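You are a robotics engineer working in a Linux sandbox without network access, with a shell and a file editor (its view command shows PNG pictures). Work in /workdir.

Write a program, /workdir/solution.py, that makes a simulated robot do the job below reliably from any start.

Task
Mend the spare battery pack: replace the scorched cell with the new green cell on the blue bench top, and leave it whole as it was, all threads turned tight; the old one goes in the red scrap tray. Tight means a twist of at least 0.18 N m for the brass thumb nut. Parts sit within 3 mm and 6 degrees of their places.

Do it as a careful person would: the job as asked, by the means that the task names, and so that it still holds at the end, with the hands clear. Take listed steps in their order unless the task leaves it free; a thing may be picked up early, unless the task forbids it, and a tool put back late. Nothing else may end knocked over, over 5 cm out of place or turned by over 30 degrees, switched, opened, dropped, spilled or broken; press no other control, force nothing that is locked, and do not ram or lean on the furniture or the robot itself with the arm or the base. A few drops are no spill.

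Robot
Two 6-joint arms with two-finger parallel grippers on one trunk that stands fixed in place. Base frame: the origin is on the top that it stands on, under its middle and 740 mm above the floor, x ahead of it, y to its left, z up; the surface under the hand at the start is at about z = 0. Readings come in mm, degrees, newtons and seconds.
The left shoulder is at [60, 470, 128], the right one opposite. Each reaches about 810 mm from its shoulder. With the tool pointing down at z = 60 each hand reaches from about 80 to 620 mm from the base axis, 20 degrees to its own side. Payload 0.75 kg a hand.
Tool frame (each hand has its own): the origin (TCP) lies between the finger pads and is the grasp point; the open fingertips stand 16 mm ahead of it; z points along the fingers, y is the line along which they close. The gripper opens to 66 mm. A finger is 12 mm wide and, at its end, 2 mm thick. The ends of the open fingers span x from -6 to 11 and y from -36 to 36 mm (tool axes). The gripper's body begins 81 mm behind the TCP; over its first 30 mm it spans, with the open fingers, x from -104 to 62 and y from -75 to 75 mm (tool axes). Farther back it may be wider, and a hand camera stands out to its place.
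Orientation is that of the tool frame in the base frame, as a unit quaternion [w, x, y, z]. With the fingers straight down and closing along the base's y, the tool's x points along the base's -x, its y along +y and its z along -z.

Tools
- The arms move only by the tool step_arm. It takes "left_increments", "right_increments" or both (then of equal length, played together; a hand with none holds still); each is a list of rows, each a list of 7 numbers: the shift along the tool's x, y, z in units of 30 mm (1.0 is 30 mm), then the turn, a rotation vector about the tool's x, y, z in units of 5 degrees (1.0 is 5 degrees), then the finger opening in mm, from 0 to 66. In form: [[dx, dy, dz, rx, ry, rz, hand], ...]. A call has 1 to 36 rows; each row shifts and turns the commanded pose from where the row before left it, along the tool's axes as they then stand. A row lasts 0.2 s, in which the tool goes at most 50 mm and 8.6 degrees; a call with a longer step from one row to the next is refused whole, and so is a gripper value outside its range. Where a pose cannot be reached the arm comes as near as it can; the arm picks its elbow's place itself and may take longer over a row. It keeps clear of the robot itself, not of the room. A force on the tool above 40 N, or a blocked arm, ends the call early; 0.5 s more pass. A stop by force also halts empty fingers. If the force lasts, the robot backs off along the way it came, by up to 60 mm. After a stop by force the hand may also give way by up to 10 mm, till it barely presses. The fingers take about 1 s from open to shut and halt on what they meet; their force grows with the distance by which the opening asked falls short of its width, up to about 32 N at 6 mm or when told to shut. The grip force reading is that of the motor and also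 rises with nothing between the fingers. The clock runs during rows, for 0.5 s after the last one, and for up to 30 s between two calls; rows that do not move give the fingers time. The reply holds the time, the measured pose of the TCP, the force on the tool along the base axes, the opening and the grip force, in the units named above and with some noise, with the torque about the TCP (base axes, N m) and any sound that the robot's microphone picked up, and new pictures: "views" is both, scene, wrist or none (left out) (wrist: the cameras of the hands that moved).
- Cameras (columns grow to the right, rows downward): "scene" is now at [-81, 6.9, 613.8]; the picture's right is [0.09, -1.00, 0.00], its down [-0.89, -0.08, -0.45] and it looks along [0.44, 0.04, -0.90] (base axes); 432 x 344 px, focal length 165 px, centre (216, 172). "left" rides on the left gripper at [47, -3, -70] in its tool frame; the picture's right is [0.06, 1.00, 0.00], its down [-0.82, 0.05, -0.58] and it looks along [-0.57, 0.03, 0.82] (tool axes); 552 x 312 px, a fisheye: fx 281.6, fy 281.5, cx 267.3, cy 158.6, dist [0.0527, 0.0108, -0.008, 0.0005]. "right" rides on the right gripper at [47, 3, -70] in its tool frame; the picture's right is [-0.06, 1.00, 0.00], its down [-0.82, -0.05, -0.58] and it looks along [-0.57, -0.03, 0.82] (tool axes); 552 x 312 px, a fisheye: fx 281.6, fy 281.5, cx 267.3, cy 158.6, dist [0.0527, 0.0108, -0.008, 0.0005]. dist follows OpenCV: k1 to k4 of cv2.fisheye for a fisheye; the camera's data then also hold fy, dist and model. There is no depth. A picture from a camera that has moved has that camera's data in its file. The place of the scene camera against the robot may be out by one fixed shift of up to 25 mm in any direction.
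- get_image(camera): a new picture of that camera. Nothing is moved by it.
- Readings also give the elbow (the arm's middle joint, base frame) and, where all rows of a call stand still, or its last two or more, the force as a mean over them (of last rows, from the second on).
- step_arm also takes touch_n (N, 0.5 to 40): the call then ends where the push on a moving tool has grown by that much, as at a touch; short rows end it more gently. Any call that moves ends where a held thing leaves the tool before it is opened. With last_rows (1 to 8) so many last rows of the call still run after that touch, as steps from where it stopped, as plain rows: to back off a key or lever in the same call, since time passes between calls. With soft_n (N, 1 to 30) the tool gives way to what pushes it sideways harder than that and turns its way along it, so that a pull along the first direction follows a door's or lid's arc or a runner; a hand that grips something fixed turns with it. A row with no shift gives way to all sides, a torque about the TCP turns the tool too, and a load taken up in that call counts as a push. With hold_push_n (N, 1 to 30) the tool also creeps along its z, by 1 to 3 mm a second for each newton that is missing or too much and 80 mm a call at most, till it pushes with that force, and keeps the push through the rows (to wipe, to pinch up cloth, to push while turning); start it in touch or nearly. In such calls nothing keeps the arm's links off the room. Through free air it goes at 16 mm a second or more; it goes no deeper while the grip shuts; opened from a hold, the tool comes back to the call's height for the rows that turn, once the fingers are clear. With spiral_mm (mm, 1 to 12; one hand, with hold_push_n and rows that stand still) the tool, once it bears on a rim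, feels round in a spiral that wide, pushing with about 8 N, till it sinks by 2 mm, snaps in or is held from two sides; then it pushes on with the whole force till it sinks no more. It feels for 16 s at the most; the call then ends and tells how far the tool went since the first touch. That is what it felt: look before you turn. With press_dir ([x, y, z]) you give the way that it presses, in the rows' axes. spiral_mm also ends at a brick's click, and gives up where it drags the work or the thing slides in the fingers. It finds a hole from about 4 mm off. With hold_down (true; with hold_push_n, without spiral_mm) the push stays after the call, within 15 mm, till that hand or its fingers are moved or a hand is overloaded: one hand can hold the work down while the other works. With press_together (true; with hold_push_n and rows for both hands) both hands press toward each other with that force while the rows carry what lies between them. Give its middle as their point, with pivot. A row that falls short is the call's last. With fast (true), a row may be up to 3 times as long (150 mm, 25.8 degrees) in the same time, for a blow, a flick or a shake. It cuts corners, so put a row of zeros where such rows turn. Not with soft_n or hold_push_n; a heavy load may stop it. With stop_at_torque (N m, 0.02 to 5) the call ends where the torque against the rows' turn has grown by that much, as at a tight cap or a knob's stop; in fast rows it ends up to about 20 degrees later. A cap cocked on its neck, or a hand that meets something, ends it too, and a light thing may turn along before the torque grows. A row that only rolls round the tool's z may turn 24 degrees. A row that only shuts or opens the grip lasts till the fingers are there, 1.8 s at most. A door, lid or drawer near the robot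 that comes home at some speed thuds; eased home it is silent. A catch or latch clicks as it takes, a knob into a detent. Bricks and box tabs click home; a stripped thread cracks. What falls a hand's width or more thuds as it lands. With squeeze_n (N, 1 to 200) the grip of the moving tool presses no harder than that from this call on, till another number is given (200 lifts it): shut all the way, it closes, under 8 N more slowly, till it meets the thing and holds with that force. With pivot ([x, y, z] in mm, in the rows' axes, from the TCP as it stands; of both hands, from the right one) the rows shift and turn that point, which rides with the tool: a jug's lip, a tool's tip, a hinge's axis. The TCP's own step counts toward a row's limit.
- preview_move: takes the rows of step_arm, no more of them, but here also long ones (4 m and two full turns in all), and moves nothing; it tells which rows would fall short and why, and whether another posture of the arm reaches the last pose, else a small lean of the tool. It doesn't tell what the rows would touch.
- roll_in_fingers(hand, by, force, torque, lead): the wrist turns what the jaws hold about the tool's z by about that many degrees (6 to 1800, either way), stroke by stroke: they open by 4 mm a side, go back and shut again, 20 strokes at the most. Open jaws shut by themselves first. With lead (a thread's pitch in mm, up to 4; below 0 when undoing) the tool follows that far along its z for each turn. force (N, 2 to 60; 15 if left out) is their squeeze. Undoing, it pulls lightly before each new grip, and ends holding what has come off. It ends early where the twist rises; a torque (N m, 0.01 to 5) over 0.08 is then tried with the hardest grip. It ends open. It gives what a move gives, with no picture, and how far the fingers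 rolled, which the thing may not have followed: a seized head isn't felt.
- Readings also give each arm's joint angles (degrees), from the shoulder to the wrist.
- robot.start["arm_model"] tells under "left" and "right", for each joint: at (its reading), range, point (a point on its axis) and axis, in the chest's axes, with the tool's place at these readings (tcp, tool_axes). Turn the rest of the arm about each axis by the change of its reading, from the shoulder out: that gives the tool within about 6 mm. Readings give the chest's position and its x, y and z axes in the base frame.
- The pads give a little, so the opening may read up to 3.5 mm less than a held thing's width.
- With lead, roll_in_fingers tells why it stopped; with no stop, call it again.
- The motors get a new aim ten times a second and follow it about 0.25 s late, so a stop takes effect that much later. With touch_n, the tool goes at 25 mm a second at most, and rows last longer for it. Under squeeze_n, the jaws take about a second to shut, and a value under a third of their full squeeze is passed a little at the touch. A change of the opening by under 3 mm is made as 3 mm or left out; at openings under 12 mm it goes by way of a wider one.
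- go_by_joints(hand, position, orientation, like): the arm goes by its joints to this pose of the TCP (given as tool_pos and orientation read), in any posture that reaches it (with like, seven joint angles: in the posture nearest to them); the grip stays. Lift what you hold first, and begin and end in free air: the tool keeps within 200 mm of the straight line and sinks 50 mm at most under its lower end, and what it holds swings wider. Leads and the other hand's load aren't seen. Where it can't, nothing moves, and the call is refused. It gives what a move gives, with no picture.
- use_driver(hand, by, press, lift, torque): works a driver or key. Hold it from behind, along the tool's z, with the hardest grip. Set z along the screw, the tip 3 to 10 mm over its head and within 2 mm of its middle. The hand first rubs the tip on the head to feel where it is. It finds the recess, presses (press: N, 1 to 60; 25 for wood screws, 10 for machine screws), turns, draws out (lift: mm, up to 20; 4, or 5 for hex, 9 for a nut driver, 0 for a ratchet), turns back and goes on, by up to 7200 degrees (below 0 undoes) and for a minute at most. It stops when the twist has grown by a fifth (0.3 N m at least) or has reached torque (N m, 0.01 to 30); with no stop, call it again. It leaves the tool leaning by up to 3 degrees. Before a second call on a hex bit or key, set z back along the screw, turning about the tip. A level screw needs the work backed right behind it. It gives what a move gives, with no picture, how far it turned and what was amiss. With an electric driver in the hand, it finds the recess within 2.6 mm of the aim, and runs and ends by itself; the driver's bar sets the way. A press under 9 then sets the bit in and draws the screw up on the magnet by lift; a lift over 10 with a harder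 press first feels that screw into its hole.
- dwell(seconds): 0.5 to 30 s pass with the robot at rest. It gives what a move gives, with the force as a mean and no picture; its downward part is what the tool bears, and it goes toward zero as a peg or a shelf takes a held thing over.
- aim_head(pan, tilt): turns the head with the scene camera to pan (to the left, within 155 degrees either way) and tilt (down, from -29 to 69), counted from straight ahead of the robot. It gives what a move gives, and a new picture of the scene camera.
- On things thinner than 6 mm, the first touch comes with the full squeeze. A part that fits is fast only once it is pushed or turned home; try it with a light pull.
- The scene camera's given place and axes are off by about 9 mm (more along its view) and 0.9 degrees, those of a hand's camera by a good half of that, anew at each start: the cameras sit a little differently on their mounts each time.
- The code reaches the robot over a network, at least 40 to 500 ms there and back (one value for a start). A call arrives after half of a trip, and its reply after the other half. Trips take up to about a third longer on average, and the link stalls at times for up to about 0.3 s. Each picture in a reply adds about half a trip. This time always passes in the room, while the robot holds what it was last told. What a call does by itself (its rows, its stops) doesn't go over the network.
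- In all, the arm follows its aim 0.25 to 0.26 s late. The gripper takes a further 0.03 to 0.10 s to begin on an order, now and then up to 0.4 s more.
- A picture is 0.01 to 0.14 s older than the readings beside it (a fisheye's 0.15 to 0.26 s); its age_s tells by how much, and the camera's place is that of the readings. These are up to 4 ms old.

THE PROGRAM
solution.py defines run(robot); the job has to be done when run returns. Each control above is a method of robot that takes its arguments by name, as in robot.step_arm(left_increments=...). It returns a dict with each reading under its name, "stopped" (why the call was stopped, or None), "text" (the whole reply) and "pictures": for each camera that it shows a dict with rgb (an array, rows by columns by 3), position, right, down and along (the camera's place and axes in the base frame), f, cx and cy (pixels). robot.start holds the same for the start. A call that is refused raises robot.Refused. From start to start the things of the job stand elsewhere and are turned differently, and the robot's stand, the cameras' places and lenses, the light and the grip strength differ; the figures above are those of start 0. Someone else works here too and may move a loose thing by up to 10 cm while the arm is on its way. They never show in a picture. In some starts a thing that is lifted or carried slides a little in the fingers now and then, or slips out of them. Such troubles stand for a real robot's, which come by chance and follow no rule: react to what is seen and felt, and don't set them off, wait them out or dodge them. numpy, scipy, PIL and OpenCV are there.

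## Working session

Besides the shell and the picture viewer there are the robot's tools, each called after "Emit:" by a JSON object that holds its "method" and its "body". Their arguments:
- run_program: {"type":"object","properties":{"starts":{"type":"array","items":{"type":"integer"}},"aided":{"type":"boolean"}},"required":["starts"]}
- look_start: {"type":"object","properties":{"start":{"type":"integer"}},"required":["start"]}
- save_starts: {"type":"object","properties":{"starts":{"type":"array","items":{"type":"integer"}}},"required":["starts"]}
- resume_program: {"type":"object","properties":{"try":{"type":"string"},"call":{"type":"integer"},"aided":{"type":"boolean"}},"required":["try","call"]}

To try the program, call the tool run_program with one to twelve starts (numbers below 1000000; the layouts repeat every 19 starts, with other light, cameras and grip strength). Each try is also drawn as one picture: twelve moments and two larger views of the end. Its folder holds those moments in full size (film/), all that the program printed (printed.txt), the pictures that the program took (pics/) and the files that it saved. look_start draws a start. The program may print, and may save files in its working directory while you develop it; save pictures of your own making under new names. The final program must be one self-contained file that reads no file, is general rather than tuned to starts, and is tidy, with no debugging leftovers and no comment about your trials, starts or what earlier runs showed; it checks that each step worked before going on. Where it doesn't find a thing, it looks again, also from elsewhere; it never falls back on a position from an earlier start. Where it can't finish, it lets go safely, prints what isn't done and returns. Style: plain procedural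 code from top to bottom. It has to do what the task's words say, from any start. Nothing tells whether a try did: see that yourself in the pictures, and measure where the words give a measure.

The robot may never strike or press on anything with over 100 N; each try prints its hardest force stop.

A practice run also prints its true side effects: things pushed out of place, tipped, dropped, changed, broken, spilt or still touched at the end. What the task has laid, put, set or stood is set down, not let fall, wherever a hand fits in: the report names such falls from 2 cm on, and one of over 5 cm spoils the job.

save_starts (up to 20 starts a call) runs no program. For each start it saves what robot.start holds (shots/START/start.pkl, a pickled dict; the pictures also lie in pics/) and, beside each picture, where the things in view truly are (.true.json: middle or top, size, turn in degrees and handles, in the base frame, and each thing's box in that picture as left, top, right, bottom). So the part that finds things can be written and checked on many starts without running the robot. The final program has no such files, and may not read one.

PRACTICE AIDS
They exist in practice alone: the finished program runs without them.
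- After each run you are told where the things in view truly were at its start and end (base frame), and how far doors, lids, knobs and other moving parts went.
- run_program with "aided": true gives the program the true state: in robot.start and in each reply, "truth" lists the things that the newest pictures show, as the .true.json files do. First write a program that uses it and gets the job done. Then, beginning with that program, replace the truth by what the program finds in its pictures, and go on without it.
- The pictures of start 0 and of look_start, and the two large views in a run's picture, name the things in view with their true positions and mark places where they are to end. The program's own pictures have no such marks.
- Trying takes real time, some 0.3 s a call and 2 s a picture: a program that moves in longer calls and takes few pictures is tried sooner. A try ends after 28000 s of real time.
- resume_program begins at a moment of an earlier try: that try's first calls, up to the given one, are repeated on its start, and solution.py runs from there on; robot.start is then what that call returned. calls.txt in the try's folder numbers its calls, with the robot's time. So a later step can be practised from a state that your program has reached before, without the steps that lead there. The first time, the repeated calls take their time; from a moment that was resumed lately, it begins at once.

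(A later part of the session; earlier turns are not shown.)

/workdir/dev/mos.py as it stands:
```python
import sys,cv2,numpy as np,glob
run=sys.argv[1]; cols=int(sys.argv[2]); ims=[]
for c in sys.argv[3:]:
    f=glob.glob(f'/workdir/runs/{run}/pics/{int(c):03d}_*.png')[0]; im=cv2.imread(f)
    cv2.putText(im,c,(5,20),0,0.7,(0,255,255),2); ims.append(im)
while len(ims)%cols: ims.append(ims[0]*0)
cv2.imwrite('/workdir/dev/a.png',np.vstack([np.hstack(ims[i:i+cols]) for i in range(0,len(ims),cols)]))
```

View /workdir/runs/037_start1015/film.png

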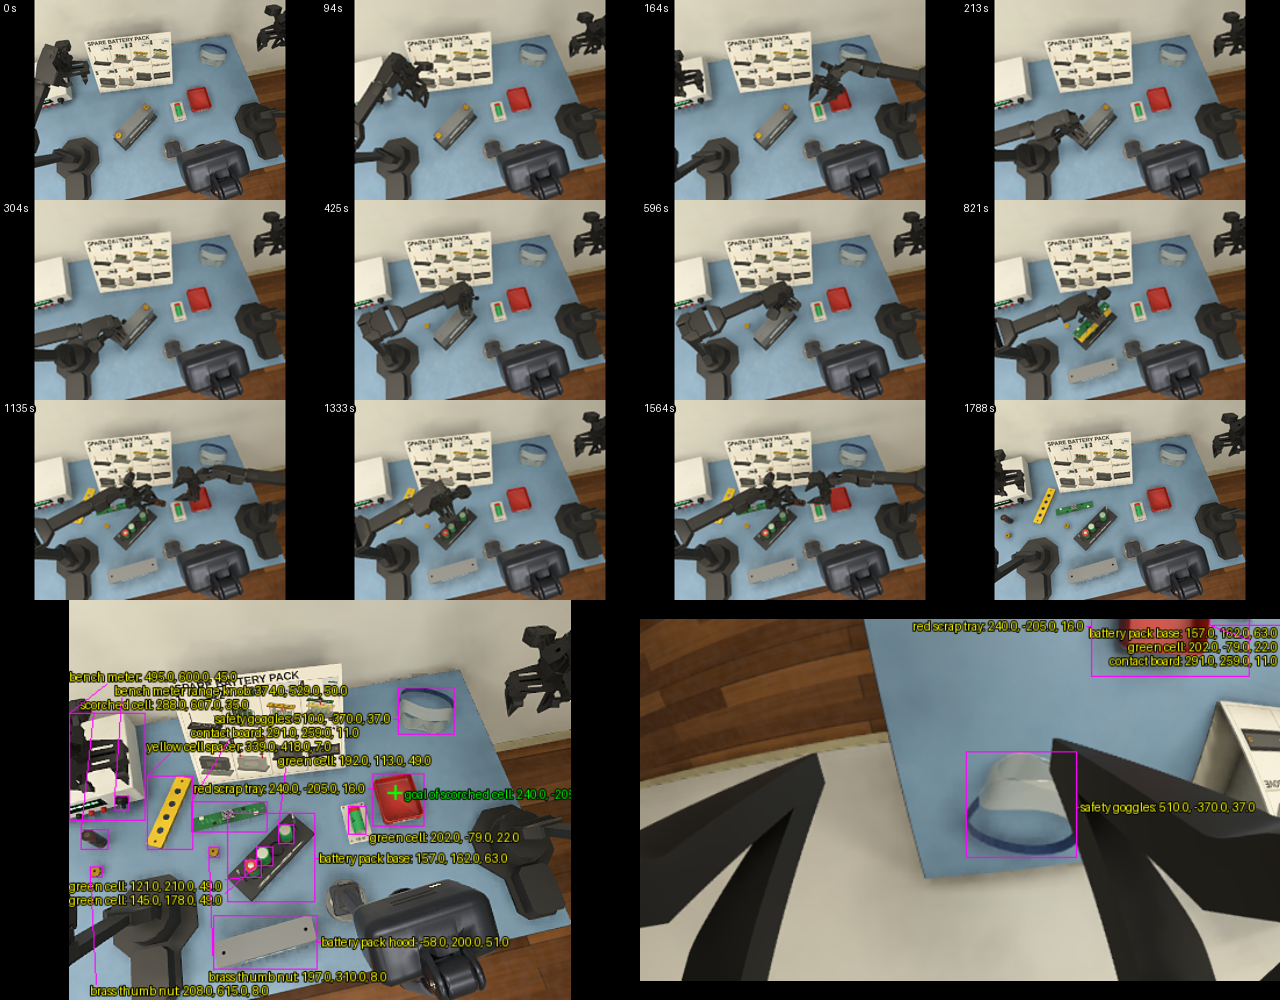

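```bash
cd /workdir && cat src/k_cells.py && cat src/i_handle.py
```

```text
# ------------------------------------------------------------------ the cells
# A cell's z points along it, to the end that is up in the pack.

CELL_MEETING = pose((200, 30, 200), (-45, 0, 0)) @ flat(0, 0, -CELL_LENGTH / 2, 90)


def read_slots(job):
    """Find the scorched cell's slot and, from its neighbours, whether the red end belongs up there."""
    arm, pack = use(job, job.left), job.pack
    ring = np.array([placed(flat(0, 0, 83.6, yaw), (10.5, 0, 0)) for yaw in range(0, 360, 12)])
    votes = {colour: np.zeros(4) for colour in ("red", "dark", "seen")}
    for roll, offset in ((0, (-20, 0)), (60, (-20, 0)), (-60, (-40, 0)), (110, (0, 0)), (-110, (0, 0))):
        view = viewpoint(arm, placed(pack.pose, (0, 0, 80)), roll, offset, 235)
        if strain_of(arm, view) > 15:
            continue
        move_over(arm, view)
        picture = look(arm)
        if not locate(arm, picture, pack):
            continue
        for k, x in enumerate(SLOT_X):
            pixels = project(picture, placed(inv(camera_of(arm, picture)) @ pack.pose, ring + (x, 0, 0)))
            red = colour_votes(picture, "red", pixels) > 0.5
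            dull = sample(picture.rgb, pixels).max(2) < 65
            clear = sample(picture.clear, pixels) > 0.99
            votes["red"][k] += (red & ~dull).sum()
            votes["dark"][k] += (dull & clear).sum()
            votes["seen"][k] += clear.sum()
        log_note('slots', votes)  #DEV
        if votes["seen"].min() >= 20:
            dark, red = votes["dark"] / votes["seen"], votes["red"] / votes["seen"]
            slot = int(dark.argmax())
            same = np.array([(k - slot) % 2 == 0 for k in range(4) if k != slot])
            says_up = (np.delete(red, slot) > 0.4) == same
            if dark[slot] > 0.6 and np.delete(dark, slot).max() < 0.4 and len(set(says_up)) == 1:
                return slot, bool(says_up[0])
    raise Trouble("the scorched cell cannot be told from the others")


def fetch_cell(job, cell, arm):
    """Get a cell into one hand: the left takes it standing, the right lying, and they pass it on if need be."""
    first = use(job, job.right if lies(cell) else job.left)
    pick(job, first, cell)
    if first is not arm:
        grips = {"left": flat(0, 0, 0, 90 - heading(job.cell_grip)) @ job.cell_grip, "right": SIDE_GRIP}
        first.hold = spun(first.hold, grips[first.name])
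        hand_over(first, arm, CELL_MEETING, grips[arm.name])


def tray_place(arm, tray):
    """The held cell's pose on the tray's floor that the arm reaches best, leaning the hand if it must."""
    def cost(option):
        goal = place_for(*option) @ inv(arm.hold)
        strain = strain_of(arm, goal) + strain_of(arm, raised(goal, SAFE_HEIGHT))
        return strain + 0.5 * abs(option[1]) + (0.05 * abs(joints_for(arm, goal)[5]) if strain < 1000 else 0)

    def place_for(yaw, lean):
        return tray.pose @ flat(0, 0, TRAY_FLOOR + 18 + 0.2 * abs(lean), yaw) @ LYING @ flat(0, 0, 0, lean)

    return place_for(*min(((yaw, lean) for yaw in range(0, 360, 30) for lean in (0, -14, 14, -28, 28)), key=cost))


def over_tray(job):
    middle = placed(inv(job.tray.pose) @ job.old.pose, (0, 0, CELL_LENGTH / 2))
    return (abs(middle) < (*TRAY[0].half, 42)).all()


def shows_in_tray(arm, tray):
    """Does a picture show a patch as large as half a cell in the red of the tray?"""
    inside = np.mgrid[-52:53:2, -42:43:2, 20:21].reshape(3, -1).T
    for roll in (None, 40, -50):
        if roll:
            move_over(arm, viewpoint(arm, tray.pose[:3, 3], roll, (-30, 0), 200))
        picture = look(arm)
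        if locate(arm, picture, tray):
            pixels = project(picture, placed(inv(camera_of(arm, picture)) @ tray.pose, inside))
            log_note('patch', 4 * (colour_votes(picture, "red", pixels) < -0.5).sum())  #DEV
            if 4 * (colour_votes(picture, "red", pixels) < -0.5).sum() > 800:
                return True
    return False


def lay_in_tray(job, arm):
    cell, tray = arm.load, job.tray
    for _ in range(5):
        before, place = tray.pose, tray_place(arm, tray)
        move_over(arm, raised(place @ inv(arm.hold), 80))
        if not locate(arm, look_past_load(arm), tray):
            seek(arm, tray)
        elif norm(gap(before, tray.pose)[:2]) < 15 and set_down(arm, flat(*gap(before, tray.pose)[:2]) @ place):
            break
    else:
        raise Trouble("the old cell cannot be laid in the scrap tray")
    shift(arm, (0, 0, 30))
    if not shows_in_tray(arm, tray):
        arm.lost = cell
        raise Trouble("the old cell does not show in the scrap tray")


def find_scorched_cell(job):
    slot, red_up = read_slots(job)
    old = job.old
    old.spot = old.seat = job.new.seat = flat(SLOT_X[slot], 0, SEAT["cell"])
    old.pose = job.pack.pose @ old.spot
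    job.cell_grip = best_grip(job, job.left, old, grips_on(old), [old.pose])
    if not red_up:
        job.new.shape = [Record(**{**vars(b), "bottom": CELL_LENGTH - b.top, "top": CELL_LENGTH - b.bottom})
                         for b in NEW_CELL]
    seek(use(job, job.right), job.tray, flat(250, -200))


def scrap_old_cell(job):
    if not over_tray(job):
        fetch_cell(job, job.old, job.right)
        lay_in_tray(job, job.right)


def fit_new_cell(job):
    if job.new.pose is None:
        seek(use(job, job.right), job.new, flat(200, -150, CRADLE_HEIGHT) @ LYING)
    if job.new.spot is None:
        fetch_cell(job, job.new, job.left)
        insert(job, job.left)

# ------------------------------------------------------------------ handling parts

SIDE_GRIP = tool_pose((-4, 0, 19), 0, 90)

# Shifts (along, across) and turns with which a part that does not go in is tried again.
FEELS = ((0, 0, 0), (0, 0, 0), (1.3, 0, 0), (-1.3, 0, 0), (0, 1.3, 0), (0, -1.3, 0), (0, 0, 0.7), (0, 0, -0.7),
         (1.8, 1.8, 0), (-1.8, -1.8, 0), (1.8, -1.8, 0), (-1.8, 1.8, 0))


def jostled(job):
    """Allow for the pack having been pushed a little."""
    for arm in (job.left, job.right):
        arm.doubt[12:, 12:] += np.diag([1.5, 1.5, 0, 0, 0, 0.7]) ** 2


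def dress_pack(job):
    """Give the pack the shape that it has with the parts now on it."""
    vacant = job.old.seat is not None and job.old.spot is None and job.new.spot is None
    shape = BASE + [disc(16, CUP_TOP, 83.4, x=x, weight=0.2) for x in SLOT_X if not vacant or x != job.old.seat[0, 3]]
    for name, part in job.parts.items():
        if part.spot is not None:
            shape = (BASE if name == "hood" else shape) + lifted(part.shape, SEAT[name], weight=0.25, loose=True)
    for nut in job.nuts:
        if nut.spot is not None:
            shape = shape + lifted(NUT, nut.spot[2, 3], nut.spot[0, 3], weight=0.5)
    job.pack.shape = shape
    jostled(job)


def key_points(thing):
    return np.array([(x, 0, 8) for x in STUD_X] if thing.turns == 180 else [(0, 0, 8)], float)


def lies(thing):
    return abs(thing.pose[2, 2]) < UPRIGHT


def top_of(thing):
    return corners_of(thing.shape, thing.pose)[:, 2].max()


def tumble_of(thing):
    """The turn about its x that leads from a part's top to the side that is now up."""
    step = 45 if thing.name == "nut" else 90
    steps = round(np.degrees(np.arctan2(thing.pose[2, 1], thing.pose[2, 2])) / step) if thing.name in TUMBLES else 0
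    middle = flat(0, 0, max(b.top for b in thing.shape) / 2)
    return middle @ pose(turn=(-step * steps, 0, 0)) @ inv(middle)


def depth_in(shape, place, points):
    """How deep, all told, some points lie in a shape at a pose."""
    local, depth = placed(inv(place), points), 0.0
    for b in shape:
        beyond = np.maximum(abs(local[:, :2] - b.middle) - b.half + b.corner, 0)
        inside = np.minimum(b.corner - norm(beyond, axis=1), b.top - local[:, 2])
        depth += np.maximum(inside + 1, 0).sum()
    return depth


def intrusion(job, thing, points):
    """How deep some points reach into the trunk and into what else stands on the bench."""
    return depth_in(TRUNK, np.eye(4), points) + sum(
        depth_in(other.shape, other.pose, points) for other in (job.pack, job.tray, *job.parts.values(), *job.nuts)
        if other is not thing and other.spot is None and other.pose is not None)


def top_grip(name, yaw, pitch):
    """The tool's pose in a thing's axes when it holds it from above."""
    return tool_pose((0, 0, GRIPS[name].height), yaw, pitch) @ pose((-2.5, 0, 0))


def grips_on(thing):
    """The tool's poses, in a thing's axes, in which it can take it as it now rests."""
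    if "cell" in thing.name and lies(thing):
        return [flat(0, 0, 0, lean) @ flat(-5, 0) @ SIDE_GRIP for lean in range(-30, 31, 15)]
    yaws = range(0, 360, 15) if thing.turns == 360 and thing.spot is None else (0, 180)
    if thing.name == "nut":
        yaws = (90, -90) if lies(thing) else range(0, 360, 15)
    return [tumble_of(thing) @ top_grip(thing.name, yaw, pitch)
            for yaw in yaws for pitch in {"hood": (10, 18), "nut": (0, 15)}.get(thing.name, (0, 10, 18))]


def best_grip(job, arm, thing, grips, places):
    """The grip that has room at the first of some places and that the arm reaches best at all of them."""
    fingers = [(x, side * (GRIPS[thing.name].opening / 2 + spread), z) for side in (-1, 1)
               for z, xs, spread in ((16, (-6, 11), 4), (-15, (-15, 17), 14), (-45, (-25, 22), 30)) for x in xs]
    hand_points = np.vstack([fingers, GRIPPER_BODY])

    def cost(grip):
        goal = places[0] @ grip
        strain = sum(strain_of(arm, raised(place @ grip, lift))
                     for place in places for lift in (0, SAFE_HEIGHT - place[2, 3]))
        if strain >= 1000:
            return strain
        hand = placed(goal, hand_points)
        unknown = np.clip(1 - map_values(job.leeway, hand) / 25, 0, 1)
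        cramped = 3 * intrusion(job, thing, hand) + unknown.sum() + 5 * unknown[:len(fingers)].sum()
        failed = sum(8 * np.exp(-(norm(gap(goal, tried)) / 12) ** 2) for tried in thing.tried)
        return strain + cramped + failed + 0.05 * abs(joints_for(arm, goal)[5]) + 30 * norm(goal[:2, 2])

    best = min(grips, key=cost)
    if intrusion(job, thing, placed(places[0] @ best, hand_points)) > 100:
        raise Trouble(f"the hand has no room round the {thing.name}")
    return best


def refresh(job, arm, thing, picture):
    """Update a thing's pose from a picture, by way of the pack if it sits there."""
    if thing.spot is None:
        return locate(arm, picture, thing)
    found = locate(arm, picture, job.pack)
    thing.pose = job.pack.pose @ thing.spot
    return found


def approach(job, arm, thing, choose_grip):
    """Bring the open hand round a thing, looking at it anew on the way."""
    for _ in range(6):
        if thing.spot is not None:
            thing.pose = job.pack.pose @ thing.spot
        grip = choose_grip()
        goal = thing.pose @ grip
        thing.tried.append(goal)
        clearance = top_of(thing) - goal[2, 3] + 26
        move_over(arm, raised(goal, clearance + 45))
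        if not refresh(job, arm, thing, look(arm)):
            seek(arm, thing if thing.spot is None else job.pack)
            continue
        if norm(gap(goal, thing.pose @ grip)) > 20:
            continue
        for _ in range(3):
            goal = thing.pose @ grip
            settle(arm, raised(goal, clearance), 1.5)
            if not refresh(job, arm, thing, look(arm)):
                break
            miss = norm(gap(goal, thing.pose @ grip)[:3])
            if miss < 2.5 and glide(arm, thing.pose @ grip) < 3:
                settle(arm, thing.pose @ grip, 0.8)
                thing.tried.clear()
                return
            if not 2.5 <= miss <= 10:
                break
        shift(arm, (0, 0, 40))
        jostled(job)
    raise Trouble(f"the hand does not get round the {thing.name}")


def close_on(arm, thing):
    opening = arm.opening
    set_opening(arm, 0.0, squeeze_n=200)
    if not holds(arm, thing.name):
        set_opening(arm, opening)
        return False
    arm.load, arm.hold, thing.level = thing, inv(tool_now(arm)) @ thing.pose, None
    return True


def look_past_load(arm):
    """Take a picture, see from it how a held thing sits, and mask that out."""
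    picture = look(arm)
    if arm.load is not None:
        locate_load(arm, picture)
        mask_load(arm, picture)
    return picture


def spun(hold, grip):
    """A hold on a round thing, with its turn about its own axis counted so that the hand has this grip."""
    return hold @ flat(0, 0, 0, -heading(grip @ hold))


def release(arm):
    """Let go of the load where it is and rise clear of it."""
    thing, arm.load = arm.load, None
    thing.pose = tool_now(arm) @ arm.hold
    set_opening(arm, GRIPS[thing.name].opening)
    shift(arm, (0, 0, top_of(thing) - tool_now(arm)[2, 3] + 70))


def beside_stud(job, nut):
    """The shift from a nut's stud to the hood's flat top, over which the nut comes and goes in case it falls."""
    return -35 * np.sign(nut.seat[0, 3]) * job.pack.pose[:3, 0]


def lift_off(job, arm):
    """Lift the load clear of the studs."""
    is_nut = arm.load.name == "nut"
    shift(arm, (0, 0, STUD_TOP + (9 if is_nut else 22) - (tool_now(arm) @ arm.hold)[2, 3]))
    if is_nut:
        shift(arm, beside_stud(job, arm.load))


def pick(job, arm, thing):
    """Take a thing up and lift it clear; where the fingers meet something else, grip a little higher."""
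    def choose_grip():
        places = [thing.pose, job.pack.pose @ thing.seat @ inv(tumble_of(thing))][:2 if thing.turns == 180 else 1]
        return pose(lift * thing.pose[2, :3]) @ best_grip(job, arm, thing, grips_on(thing), places)

    set_opening(arm, max(GRIPS[thing.name].opening, 56))
    for lift in (0, 2, 4):
        approach(job, arm, thing, choose_grip)
        if close_on(arm, thing):
            break
        shift(arm, (0, 0, 45))
    else:
        raise Trouble(f"the {thing.name} cannot be gripped")
    look_past_load(arm)
    if thing.spot is None:
        shift(arm, (0, 0, 30))
    else:
        thing.spot = None
        dress_pack(job)
        lift_off(job, arm)
    look_past_load(arm)


def set_down(arm, place):
    """Lower the load onto a place and let go; False, with the load still held, if something is in the way."""
    move_over(arm, raised(place @ inv(arm.hold), 30))
    look_past_load(arm)
    if glide(arm, raised(place @ inv(arm.hold), -1.0), 8.0) > 7:
        shift(arm, (0, 0, 30))
        return False
    release(arm)
    return True


def park(job, arm):
    """Set the load down on a free piece of the bench."""
    thing = arm.load
    for _ in range(3):
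        place = free_spot(job, arm)
        if set_down(arm, place):
            thing.level = thing.pose[2, 3]
            if not locate(arm, look(arm), thing):
                seek(arm, thing)
            return
        job.free &= norm(GRID - place[:2, 3], axis=2) > 60
    raise Trouble(f"the {thing.name} cannot be set down")


def sight_pack(job, arm, height, needed):
    """With the load in hand, look at the pack from over the load's seat till so many views bear out its place."""
    def cost(view):
        unknown = map_values(job.leeway, footprint(thing.shape, view @ arm.hold)) == 0
        from_trunk = norm(placed(view, [(-104, 0, 0), (0, 0, 0)])[:, :2], axis=1).min()
        return strain_of(arm, view) + 5 * unknown.sum() - min(from_trunk, 150)

    thing = arm.load
    rolls, offset = {180: ((65, -65), (15, 0, 0)), 360: ((0, 70, -70), (-10, 0, -15)),
                     0: ((0, 70, -70), (30, 0, -25))}[thing.turns]
    for attempt in range(6):
        goal = raised(job.pack.pose @ thing.seat @ inv(arm.hold), height + 5 * attempt)
        views = sorted((pose(goal[:3, 3], rotation((0, 0, roll)) @ goal[:3, :3]) @ pose(offset)
                        @ pose((0, 80 * np.sign(roll) * (thing.name == "hood"), 0)) for roll in rolls), key=cost)
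        move_over(arm, views[attempt % 2 if cost(views[1]) < cost(views[0]) + 40 else 0])
        fit = locate(arm, look_past_load(arm), job.pack)
        needed -= fit is not None and fit.tracked
        if not needed:
            return
    raise Trouble(f"the pack does not show beside the {thing.name}")


def lagging(arm, place):
    """How far the held thing, by a fresh picture, stays above a pose at its higher end."""
    look_past_load(arm)
    points = key_points(arm.load)
    log_note('lag', (placed(tool_now(arm) @ arm.hold, points) - placed(place, points)).ravel())  #DEV
    return (placed(tool_now(arm) @ arm.hold, points) - placed(place, points))[:, 2].max()


def lower_in(arm, place):
    """One try at lowering the load all the way onto a pose; False where it is held up."""
    def tool_at(height):
        return raised(place @ inv(arm.hold), height)

    entry, points = GRIPS[arm.load.name].entry, placed(arm.hold, key_points(arm.load))
    if (tool_now(arm) @ arm.hold)[2, 3] > place[2, 3] + entry + 30:
        settle(arm, tool_at(STUD_TOP + 6 - place[2, 3]), 1.2, points)
        if glide(arm, tool_at(entry + 8), 22.0) > 3:
            return False
        look_past_load(arm)
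    settle(arm, tool_at(entry + 3), 0.55, points)
    for height in (entry - 5, 0) if entry > 5 else (0,):
        glide(arm, tool_at(height - 1))
        if lagging(arm, raised(place, height)) > min(2.2, entry / 3.6):
            return False
    return True


def sits_right(job, arm, thing):
    """Does a picture show the part on its seat? The pack is dressed to match."""
    thing.spot, last_seen = thing.seat, thing.pose
    dress_pack(job)
    for roll in (None, 40, -50):
        if roll:
            move_over(arm, viewpoint(arm, last_seen[:3, 3], roll, (-30, 0), 230))
        picture = look(arm)
        if refresh(job, arm, thing, picture):
            seat = thing.pose
            if locate(arm, picture, thing, 0):
                offsets = placed(thing.pose, key_points(thing)) - placed(seat, key_points(thing))
                log_note('sits', thing.name, offsets.ravel())  #DEV
                if norm(offsets, axis=1).max() < 3:
                    return True
    thing.spot, thing.pose = None, last_seen
    dress_pack(job)
    return False


def insert(job, arm):
    """Put the held part onto its seat in the pack, feeling for the way in, and let go."""
    thing, seat = arm.load, arm.load.seat
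    if thing.turns != 180:
        grips = [inv(spun(arm.hold, top_grip(thing.name, yaw, 0)))
                 for yaw in range(0, 360, 15 if thing.name == "nut" else 180)]
        arm.hold = inv(best_grip(job, arm, thing, grips, [job.pack.pose @ seat]))
    hold, over = arm.hold, STUD_TOP - seat[2, 3]
    for number, (along, across, yaw) in enumerate(FEELS):
        sight_pack(job, arm, over + 26, 1 if thing.turns == 180 and number == 0 else 2)
        above = raised(job.pack.pose @ seat @ inv(arm.hold), over + (9 if thing.name == "nut" else 16))
        if thing.name == "nut":
            move_over(arm, pose(beside_stud(job, thing)) @ above)
        travel(arm, above)
        look_past_load(arm)
        if lower_in(arm, job.pack.pose @ seat @ flat(along, across, 0, yaw)):
            break
        log_note('blocked', number)  #DEV
        lift_off(job, arm)
        look_past_load(arm)
        jostled(job)
        if norm(gap(hold, arm.hold)[3:]) > 9:
            raise Trouble(f"the {thing.name} has swung in the fingers")
    else:
        raise Trouble(f"the {thing.name} does not go onto its seat")
    release(arm)
    if not sits_right(job, arm, thing):
        arm.lost = thing
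        raise Trouble(f"the {thing.name} does not sit right")


def locate_offered(arm, thing):
    """Update the pose of a thing that the other hand holds out, which may read it a centimetre off."""
    picture = look(arm)
    fits = [fit_thing(arm, picture, thing, thing.pose @ pose(step)) for step in product((0, -8, 8), repeat=3)]
    fit = max(fits, key=lambda f: f.support)
    log_fits(arm, picture, thing, fits, fit)  #DEV
    if fit.share > 0.55:
        thing.pose = camera_of(arm, picture) @ fit.relative
    return fit.share > 0.55


def hand_over(giver, taker, meeting, grip):
    """One hand holds its load out at a pose over the middle of the bench, and the other takes it with a grip."""
    thing = giver.load
    opening = min(GRIPS[thing.name].opening + 12.0, 66.0)
    set_opening(taker, opening)
    move_over(taker, meeting @ grip @ pose((0, 0, -130)))
    move_over(giver, meeting @ inv(giver.hold))
    for standoff in (70, 95, 55, 80):
        look_past_load(giver)
        seen = Record(**{**vars(thing), "pose": tool_now(giver) @ giver.hold, "doubt": np.array([4, 4, 3, 1, 1, 1])})
        for distance in (standoff, 36):
            settle(taker, seen.pose @ grip @ pose((0, 0, -distance)), 2.0)
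            shown = locate_offered(taker, seen)
        thing.pose = seen.pose
        if shown and glide(taker, thing.pose @ grip) < 3 and close_on(taker, thing):
            giver.load = None
            set_opening(giver, opening)
            shift(giver, -110 * tool_now(giver)[:3, 2], 25.0)
            look_past_load(taker)
            go_home(giver)
            return
        shift(taker, -45 * tool_now(taker)[:3, 2])
    raise Trouble(f"the {taker.name} hand does not get hold of the {thing.name}")
```

```bash
cd /workdir && cat src/g_motion.py; ls runs/037_start1015 runs/037_start1015/pics | head -200 | tr '\n' ' '
```

```text
# ------------------------------------------------------------------ moving

# How far each joint stays behind its aim, in degrees: by its friction, and for each 100 mm of the hand's lever.
FRICTION = np.array([0.11, 0.089, 0.203, 0.12, 0.26, 0.06])
LEVER_FRICTION = np.array([0, 0.146, 0.096, 0, 0, 0])
LEVER_SAG = np.array([0, 0.221, 0.157, 1.94, 0.535, 0])


class Trouble(Exception):
    """A step could not be done."""


def holds(arm, name):
    return any(-4.5 < arm.width - width < 2.0 for width in GRIPS[name].widths)


def heed(arm, reply):
    """Take in a reply, and notice a stop or a lost load."""
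    take_readings(arm, reply)
    if arm.stopped:
        arm.aim = arm.joints
    log_call(arm, reply)  #DEV
    if arm.load is not None and not holds(arm, arm.load.name):
        arm.lost, arm.load = arm.load, None
        arm.lost.pose = tool_now(arm) @ arm.hold
        raise Trouble(f"the {arm.lost.name} slipped out of the {arm.name} hand")
    return reply


def play(arm, rows, **options):
    rows = [[float(value) for value in row] for row in rows]
    return heed(arm, arm.robot.step_arm(**{arm.name + "_increments": rows}, **options))


def still(arm, count=1):
    return [[0, 0, 0, 0, 0, 0, arm.opening]] * count


def roll_rows(arm, angle):
    count = int(abs(angle) / 23.5) + 1
    return [[0, 0, 0, 0, 0, angle / count / 5, arm.opening]] * count


def set_opening(arm, opening, **options):
    if opening != arm.opening or options:
        arm.opening = opening
        play(arm, still(arm), **options)


def look(arm):
    return new_picture(arm, play(arm, still(arm), views="wrist")["pictures"][arm.name])


def reach_for(arm, goal):
    joints = joints_for(arm, goal)
    if joints is None:
        raise Trouble(f"the {arm.name} arm cannot reach {np.round(goal[:3, 3])}")
    return joints


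def lead_for(arm, wanted):
    """How far beyond some joint angles to aim so that the joints come to rest on them."""
    tool, slopes = chain(arm, wanted)
    lever = (np.degrees(slopes[:3].T) + np.cross(slopes[3:].T, -160 * tool[:3, 2]))[:, 2] / 100
    sense = np.clip((wanted - arm.joints) / 0.1, -1, 1)
    return LEVER_SAG * lever + (FRICTION + LEVER_FRICTION * abs(lever)) * sense + arm.trim


def hop(arm, wanted):
    """A short move by the joints, which repeats more exactly than rows do."""
    aim = wanted + lead_for(arm, wanted)
    goal = forward(arm, aim)
    x, y, z, w = Rotation.from_matrix(goal[:3, :3]).as_quat().tolist()
    try:
        reply = arm.robot.go_by_joints(hand=arm.name, position=goal[:3, 3].tolist(), orientation=[w, x, y, z],
                                       like=np.insert(aim, 2, 0).tolist())
    except arm.robot.Refused:
        log_note('REFUSED hop')  #DEV
        follow(arm, arm.aim, aim, 8.0)
    else:
        arm.aim = aim
        heed(arm, reply)


def path_poses(arm, start, end, count):
    """Poses on a line between two postures, bent round the trunk and the shoulder, rolling evenly."""
    first, last = forward(arm, start)[:3, 3], forward(arm, end)[:3, 3]
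    poses = []
    for part in np.linspace(0, 1, count + 1):
        point = first + part * (last - first)
        for centre, room in ((np.zeros(2), 165), (arm.shoulder[:2], 240)):
            room = min(room, norm(first[:2] - centre), norm(last[:2] - centre))
            point[:2] = centre + (point[:2] - centre) * max(1, room / norm(point[:2] - centre))
        between = forward(arm, start + part * (end - start))
        swing = rotation((0, 0, bearing(arm, point) - bearing(arm, between[:3, 3])))
        poses.append(pose(point, swing @ between[:3, :3]))
    return poses


def follow(arm, start, end, pace):
    """Lead the aim to one posture and on to another, by pace mm a row at most."""
    count, steps = 1, None
    while steps is None or norm(steps[1:, :3], axis=1).max() > pace or norm(steps[1:, 3:], axis=1).max() > 8:
        poses = [forward(arm, arm.aim), *path_poses(arm, start, end, count)]
        steps = np.array([difference(a, b) for a, b in zip(poses, poses[1:])])
        count += 1 + count // 8
    rows = [[*step[:3] / 30, *step[3:] / 5, arm.opening] for step in steps]
    arm.aim = end
    for first in range(0, len(rows), 36):
        play(arm, rows[first:first + 36])
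        if arm.stopped:
            break


def travel(arm, goal, pace=30.0):
    """Go straight to a pose, and gently with a load."""
    wanted, arm.trim = reach_for(arm, goal), np.zeros(6)
    for _ in range(2):
        lead = lead_for(arm, wanted)
        follow(arm, arm.joints + lead, wanted + lead, pace if arm.load is None else min(pace, 12.0))
        if abs(wanted - arm.joints).max() < 3:
            return
        arm.aim = arm.joints
        if "force" in (arm.stopped or ""):
            break
    raise Trouble(f"the {arm.name} arm is held up on its way")


def shift(arm, offset, pace=15.0):
    travel(arm, flat(*offset) @ tool_now(arm), pace)


def miss_of(arm, goal, points):
    """How far the farthest of some points that ride with the tool is from its place, across the upright."""
    offsets = placed(tool_now(arm), points) - placed(goal, points)
    return max(norm(offsets[:, :2], axis=1).max(), abs(offsets[:, 2]).max() / 2)


def settle(arm, goal, tolerance, points=((0, 0, 0),)):
    """Bring the tool exactly onto a pose in free air."""
    wanted = reach_for(arm, goal)
    if abs(wanted - arm.joints).max() > 8:
        travel(arm, goal, 10.0)
    for attempt in range(8):
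        if miss_of(arm, goal, points) < tolerance * (1 + 0.1 * attempt):
            break
        hop(arm, wanted)
        arm.trim = np.clip(arm.trim + 0.3 * np.clip(wanted - arm.joints, -0.5, 0.5), -0.4, 0.4)
    log_settle(arm, goal, points, attempt)  #DEV


def glide(arm, goal, step=18.0):
    """Go to a pose in short hops till something is in the way; returns how far the tool stays short."""
    way = goal[:3, 3] - tool_now(arm)[:3, 3]
    direction, count = way / (norm(way) + 1e-9), int(norm(way) / step) + 1
    for left in np.linspace(1, 0, count + 1)[1:]:
        waypoint = flat(*(-left * way)) @ goal
        hop(arm, reach_for(arm, waypoint))
        if gap(tool_now(arm), waypoint)[:3] @ direction > 3.0 or arm.stopped:
            break
    log_settle(arm, goal, ((0, 0, 0),), 'glide')  #DEV
    return gap(tool_now(arm), goal)[:3] @ direction
runs/037_start1015: calls.txt film film.png pics printed.txt solution.py  runs/037_start1015/pics: 000_left.json 000_left.png 000_right.json 000_right.png 000_scene.json 000_scene.png 003_left.json 003_left.png 006_left.json 006_left.png 008_left.json 008_left.png 012_left.json 012_left.png 015_left.json 015_left.png 018_left.json 018_left.png 021_left.json 021_left.png 024_left.json 024_left.png 027_left.json 027_left.png 031_right.json 031_right.png 034_right.json 034_right.png 036_right.json 036_right.png 039_right.json 039_right.png 042_right.json 042_right.png 044_right.json 044_right.png 047_right.json 047_right.png 049_right.json 049_right.png 052_right.json 052_right.png 057_left.json 057_left.png 060_left.json 060_left.png 063_left.json 063_left.png 066_left.json 066_left.png 100_left.json 100_left.png 102_left.json 102_left.png 106_left.json 106_left.png 108_left.json 108_left.png 112_left.json 112_left.png 116_left.json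 116_left.png 120_left.json 120_left.png 128_left.json 128_left.png 133_left.json 133_left.png 137_left.json 137_left.png 139_left.json 139_left.png 171_left.json 171_left.png 174_left.json 174_left.png 177_left.json 177_left.png 179_left.json 179_left.png 198_left.json 198_left.png 200_left.json 200_left.png 204_left.json 204_left.png 206_left.json 206_left.png 208_left.json 208_left.png 226_left.json 226_left.png 228_left.json 228_left.png 232_left.json 232_left.png 234_left.json 234_left.png 250_left.json 250_left.png 252_left.json 252_left.png 256_left.json 256_left.png 258_left.json 258_left.png 262_left.json 262_left.png 265_left.json 265_left.png 271_left.json 271_left.png 278_left.json 278_left.png 282_left.json 282_left.png 284_left.json 284_left.png 288_left.json 288_left.png 290_left.json 290_left.png 295_left.json 295_left.png 302_left.json 302_left.png 305_left.json 305_left.png 307_left.json 307_left.png 311_left.json 311_left.png 313_left.json 313_left.png 318_left.json 318_left.png 325_left.json 325_left.png 330_left.json 330_left.png 332_left.json 332_left.png 336_left.json 336_left.png 338_left.json 338_left.png 343_left.json 343_left.png 350_left.json 350_left.png 353_left.json 353_left.png 355_left.json 355_left.png 358_right.json 358_right.png 361_right.json 361_right.png 366_left.json 366_left.png 368_left.json 368_left.png 372_left.json 372_left.png 374_left.json 374_left.png 379_left.json 379_left.png 382_right.json 382_right.png 384_right.json 384_right.png 387_left.json 387_left.png 389_right.json 389_right.png 391_right.json 391_right.png 393_left.json 393_left.png 395_right.json 395_right.png 397_right.json 397_right.png 399_left.json 399_left.png 400_right.json 400_right.png 402_right.json 402_right.png 409_left.json 
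```

```bash
cd /workdir && ls runs/037_start1015/pics | grep png | sed -n '78,200p' | tr '\n' ' '; sed -n 355,425p runs/037_start1015/calls.txt | cut -c1-160; python3 dev/mos.py 037_start1015 3 374 379 382 384 387 389 391 395 397 400 402 409
```

```text
358_right.png 361_right.png 366_left.png 368_left.png 372_left.png 374_left.png 379_left.png 382_right.png 384_right.png 387_left.png 389_right.png 391_right.png 393_left.png 395_right.png 397_right.png 399_left.png 400_right.png 402_right.png 409_left.png 416_left.png 419_left.png 421_left.png 425_left.png 427_left.png 431_left.png 433_left.png 439_left.png 441_right.png 443_right.png 445_left.png 447_right.png 449_right.png 451_left.png 453_right.png 455_right.png 458_left.png 459_right.png 461_right.png 467_left.png 474_left.png 477_left.png 479_left.png 484_left.png 486_left.png 490_left.png 492_left.png 497_left.png 499_right.png 501_right.png 503_left.png 505_right.png 508_right.png 510_left.png 512_right.png 514_right.png 516_left.png 517_right.png 519_right.png 525_left.png 532_left.png 536_left.png 538_left.png 542_left.png 544_left.png 548_left.png 550_left.png 555_left.png 557_right.png 559_right.png 561_left.png 563_right.png 566_right.png 568_left.png 570_right.png 572_right.png 574_left.png 575_right.png 577_right.png 583_left.png 590_left.png 594_left.png 596_left.png 600_left.png 602_left.png 606_left.png 608_left.png 613_left.png 615_right.png 617_right.png 619_left.png 621_right.png 624_right.png 626_left.png 628_right.png 630_right.png 632_left.png 633_right.png 635_right.png 641_left.png 648_left.png 651_left.png 653_left.png 658_left.png 660_left.png 664_left.png 666_left.png 671_left.png 673_right.png 675_right.png 677_left.png 679_right.png 681_right.png 683_left.png 685_right.png 687_right.png 690_left.png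 691_right.png 693_right.png 699_left.png 706_left.png 355 991.4 s step_arm
356 992.3 s step_arm
357 993.3 s step_arm
358 997.2 s go_by_joints
359 998.0 s step_arm
360 1002.6 s step_arm
361 1007.4 s step_arm
362 1015.7 s step_arm
363 1020.6 s step_arm
364 1023.5 s step_arm
365 1024.4 s step_arm
366 1025.5 s go_by_joints
367 1026.4 s go_by_joints
368 1027.2 s go_by_joints
369 1028.2 s go_by_joints
370 1029.7 s step_arm
371 1031.8 s step_arm
372 1032.7 s step_arm
373 1034.6 s step_arm
374 1041.5 s step_arm
375 1042.4 s step_arm
376 1045.4 s step_arm
377 1046.3 s step_arm
378 1048.7 s step_arm
379 1054.9 s step_arm
380 1056.4 s step_arm
381 1057.3 s step_arm
382 1059.9 s step_arm
383 1060.8 s step_arm
384 1062.8 s go_by_joints
385 1063.8 s go_by_joints
386 1065.0 s step_arm
387 1065.9 s step_arm
388 1067.6 s step_arm
389 1068.5 s step_arm
390 1073.4 s step_arm
391 1076.8 s step_arm
392 1085.0 s step_arm
393 1089.9 s step_arm
394 1090.8 s step_arm
395 1093.8 s step_arm
396 1094.6 s step_arm
397 1100.1 s go_by_joints
398 1100.9 s step_arm
399 1106.1 s step_arm
400 1107.0 s step_arm
401 1108.1 s go_by_joints
402 1109.0 s step_arm
403 1115.3 s step_arm
404 1116.3 s step_arm
405 1121.8 s step_arm
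406 1122.7 s step_arm
407 1123.8 s go_by_joints
408 1124.7 s step_arm
409 1128.6 s go_by_joints
410 1129.4 s step_arm
411 1135.1 s step_arm
412 1136.0 s step_arm
413 1137.1 s step_arm
414 1141.6 s go_by_joints
415 1142.5 s step_arm
416 1147.7 s step_arm
417 1152.5 s step_arm
418 1164.1 s step_arm
419 1168.9 s step_arm
420 1171.9 s step_arm
421 1172.7 s step_arm
422 1174.3 s go_by_joints
423 1175.3 s go_by_joints
424 1176.2 s go_by_joints
425 1177.1 s go_by_joints
```

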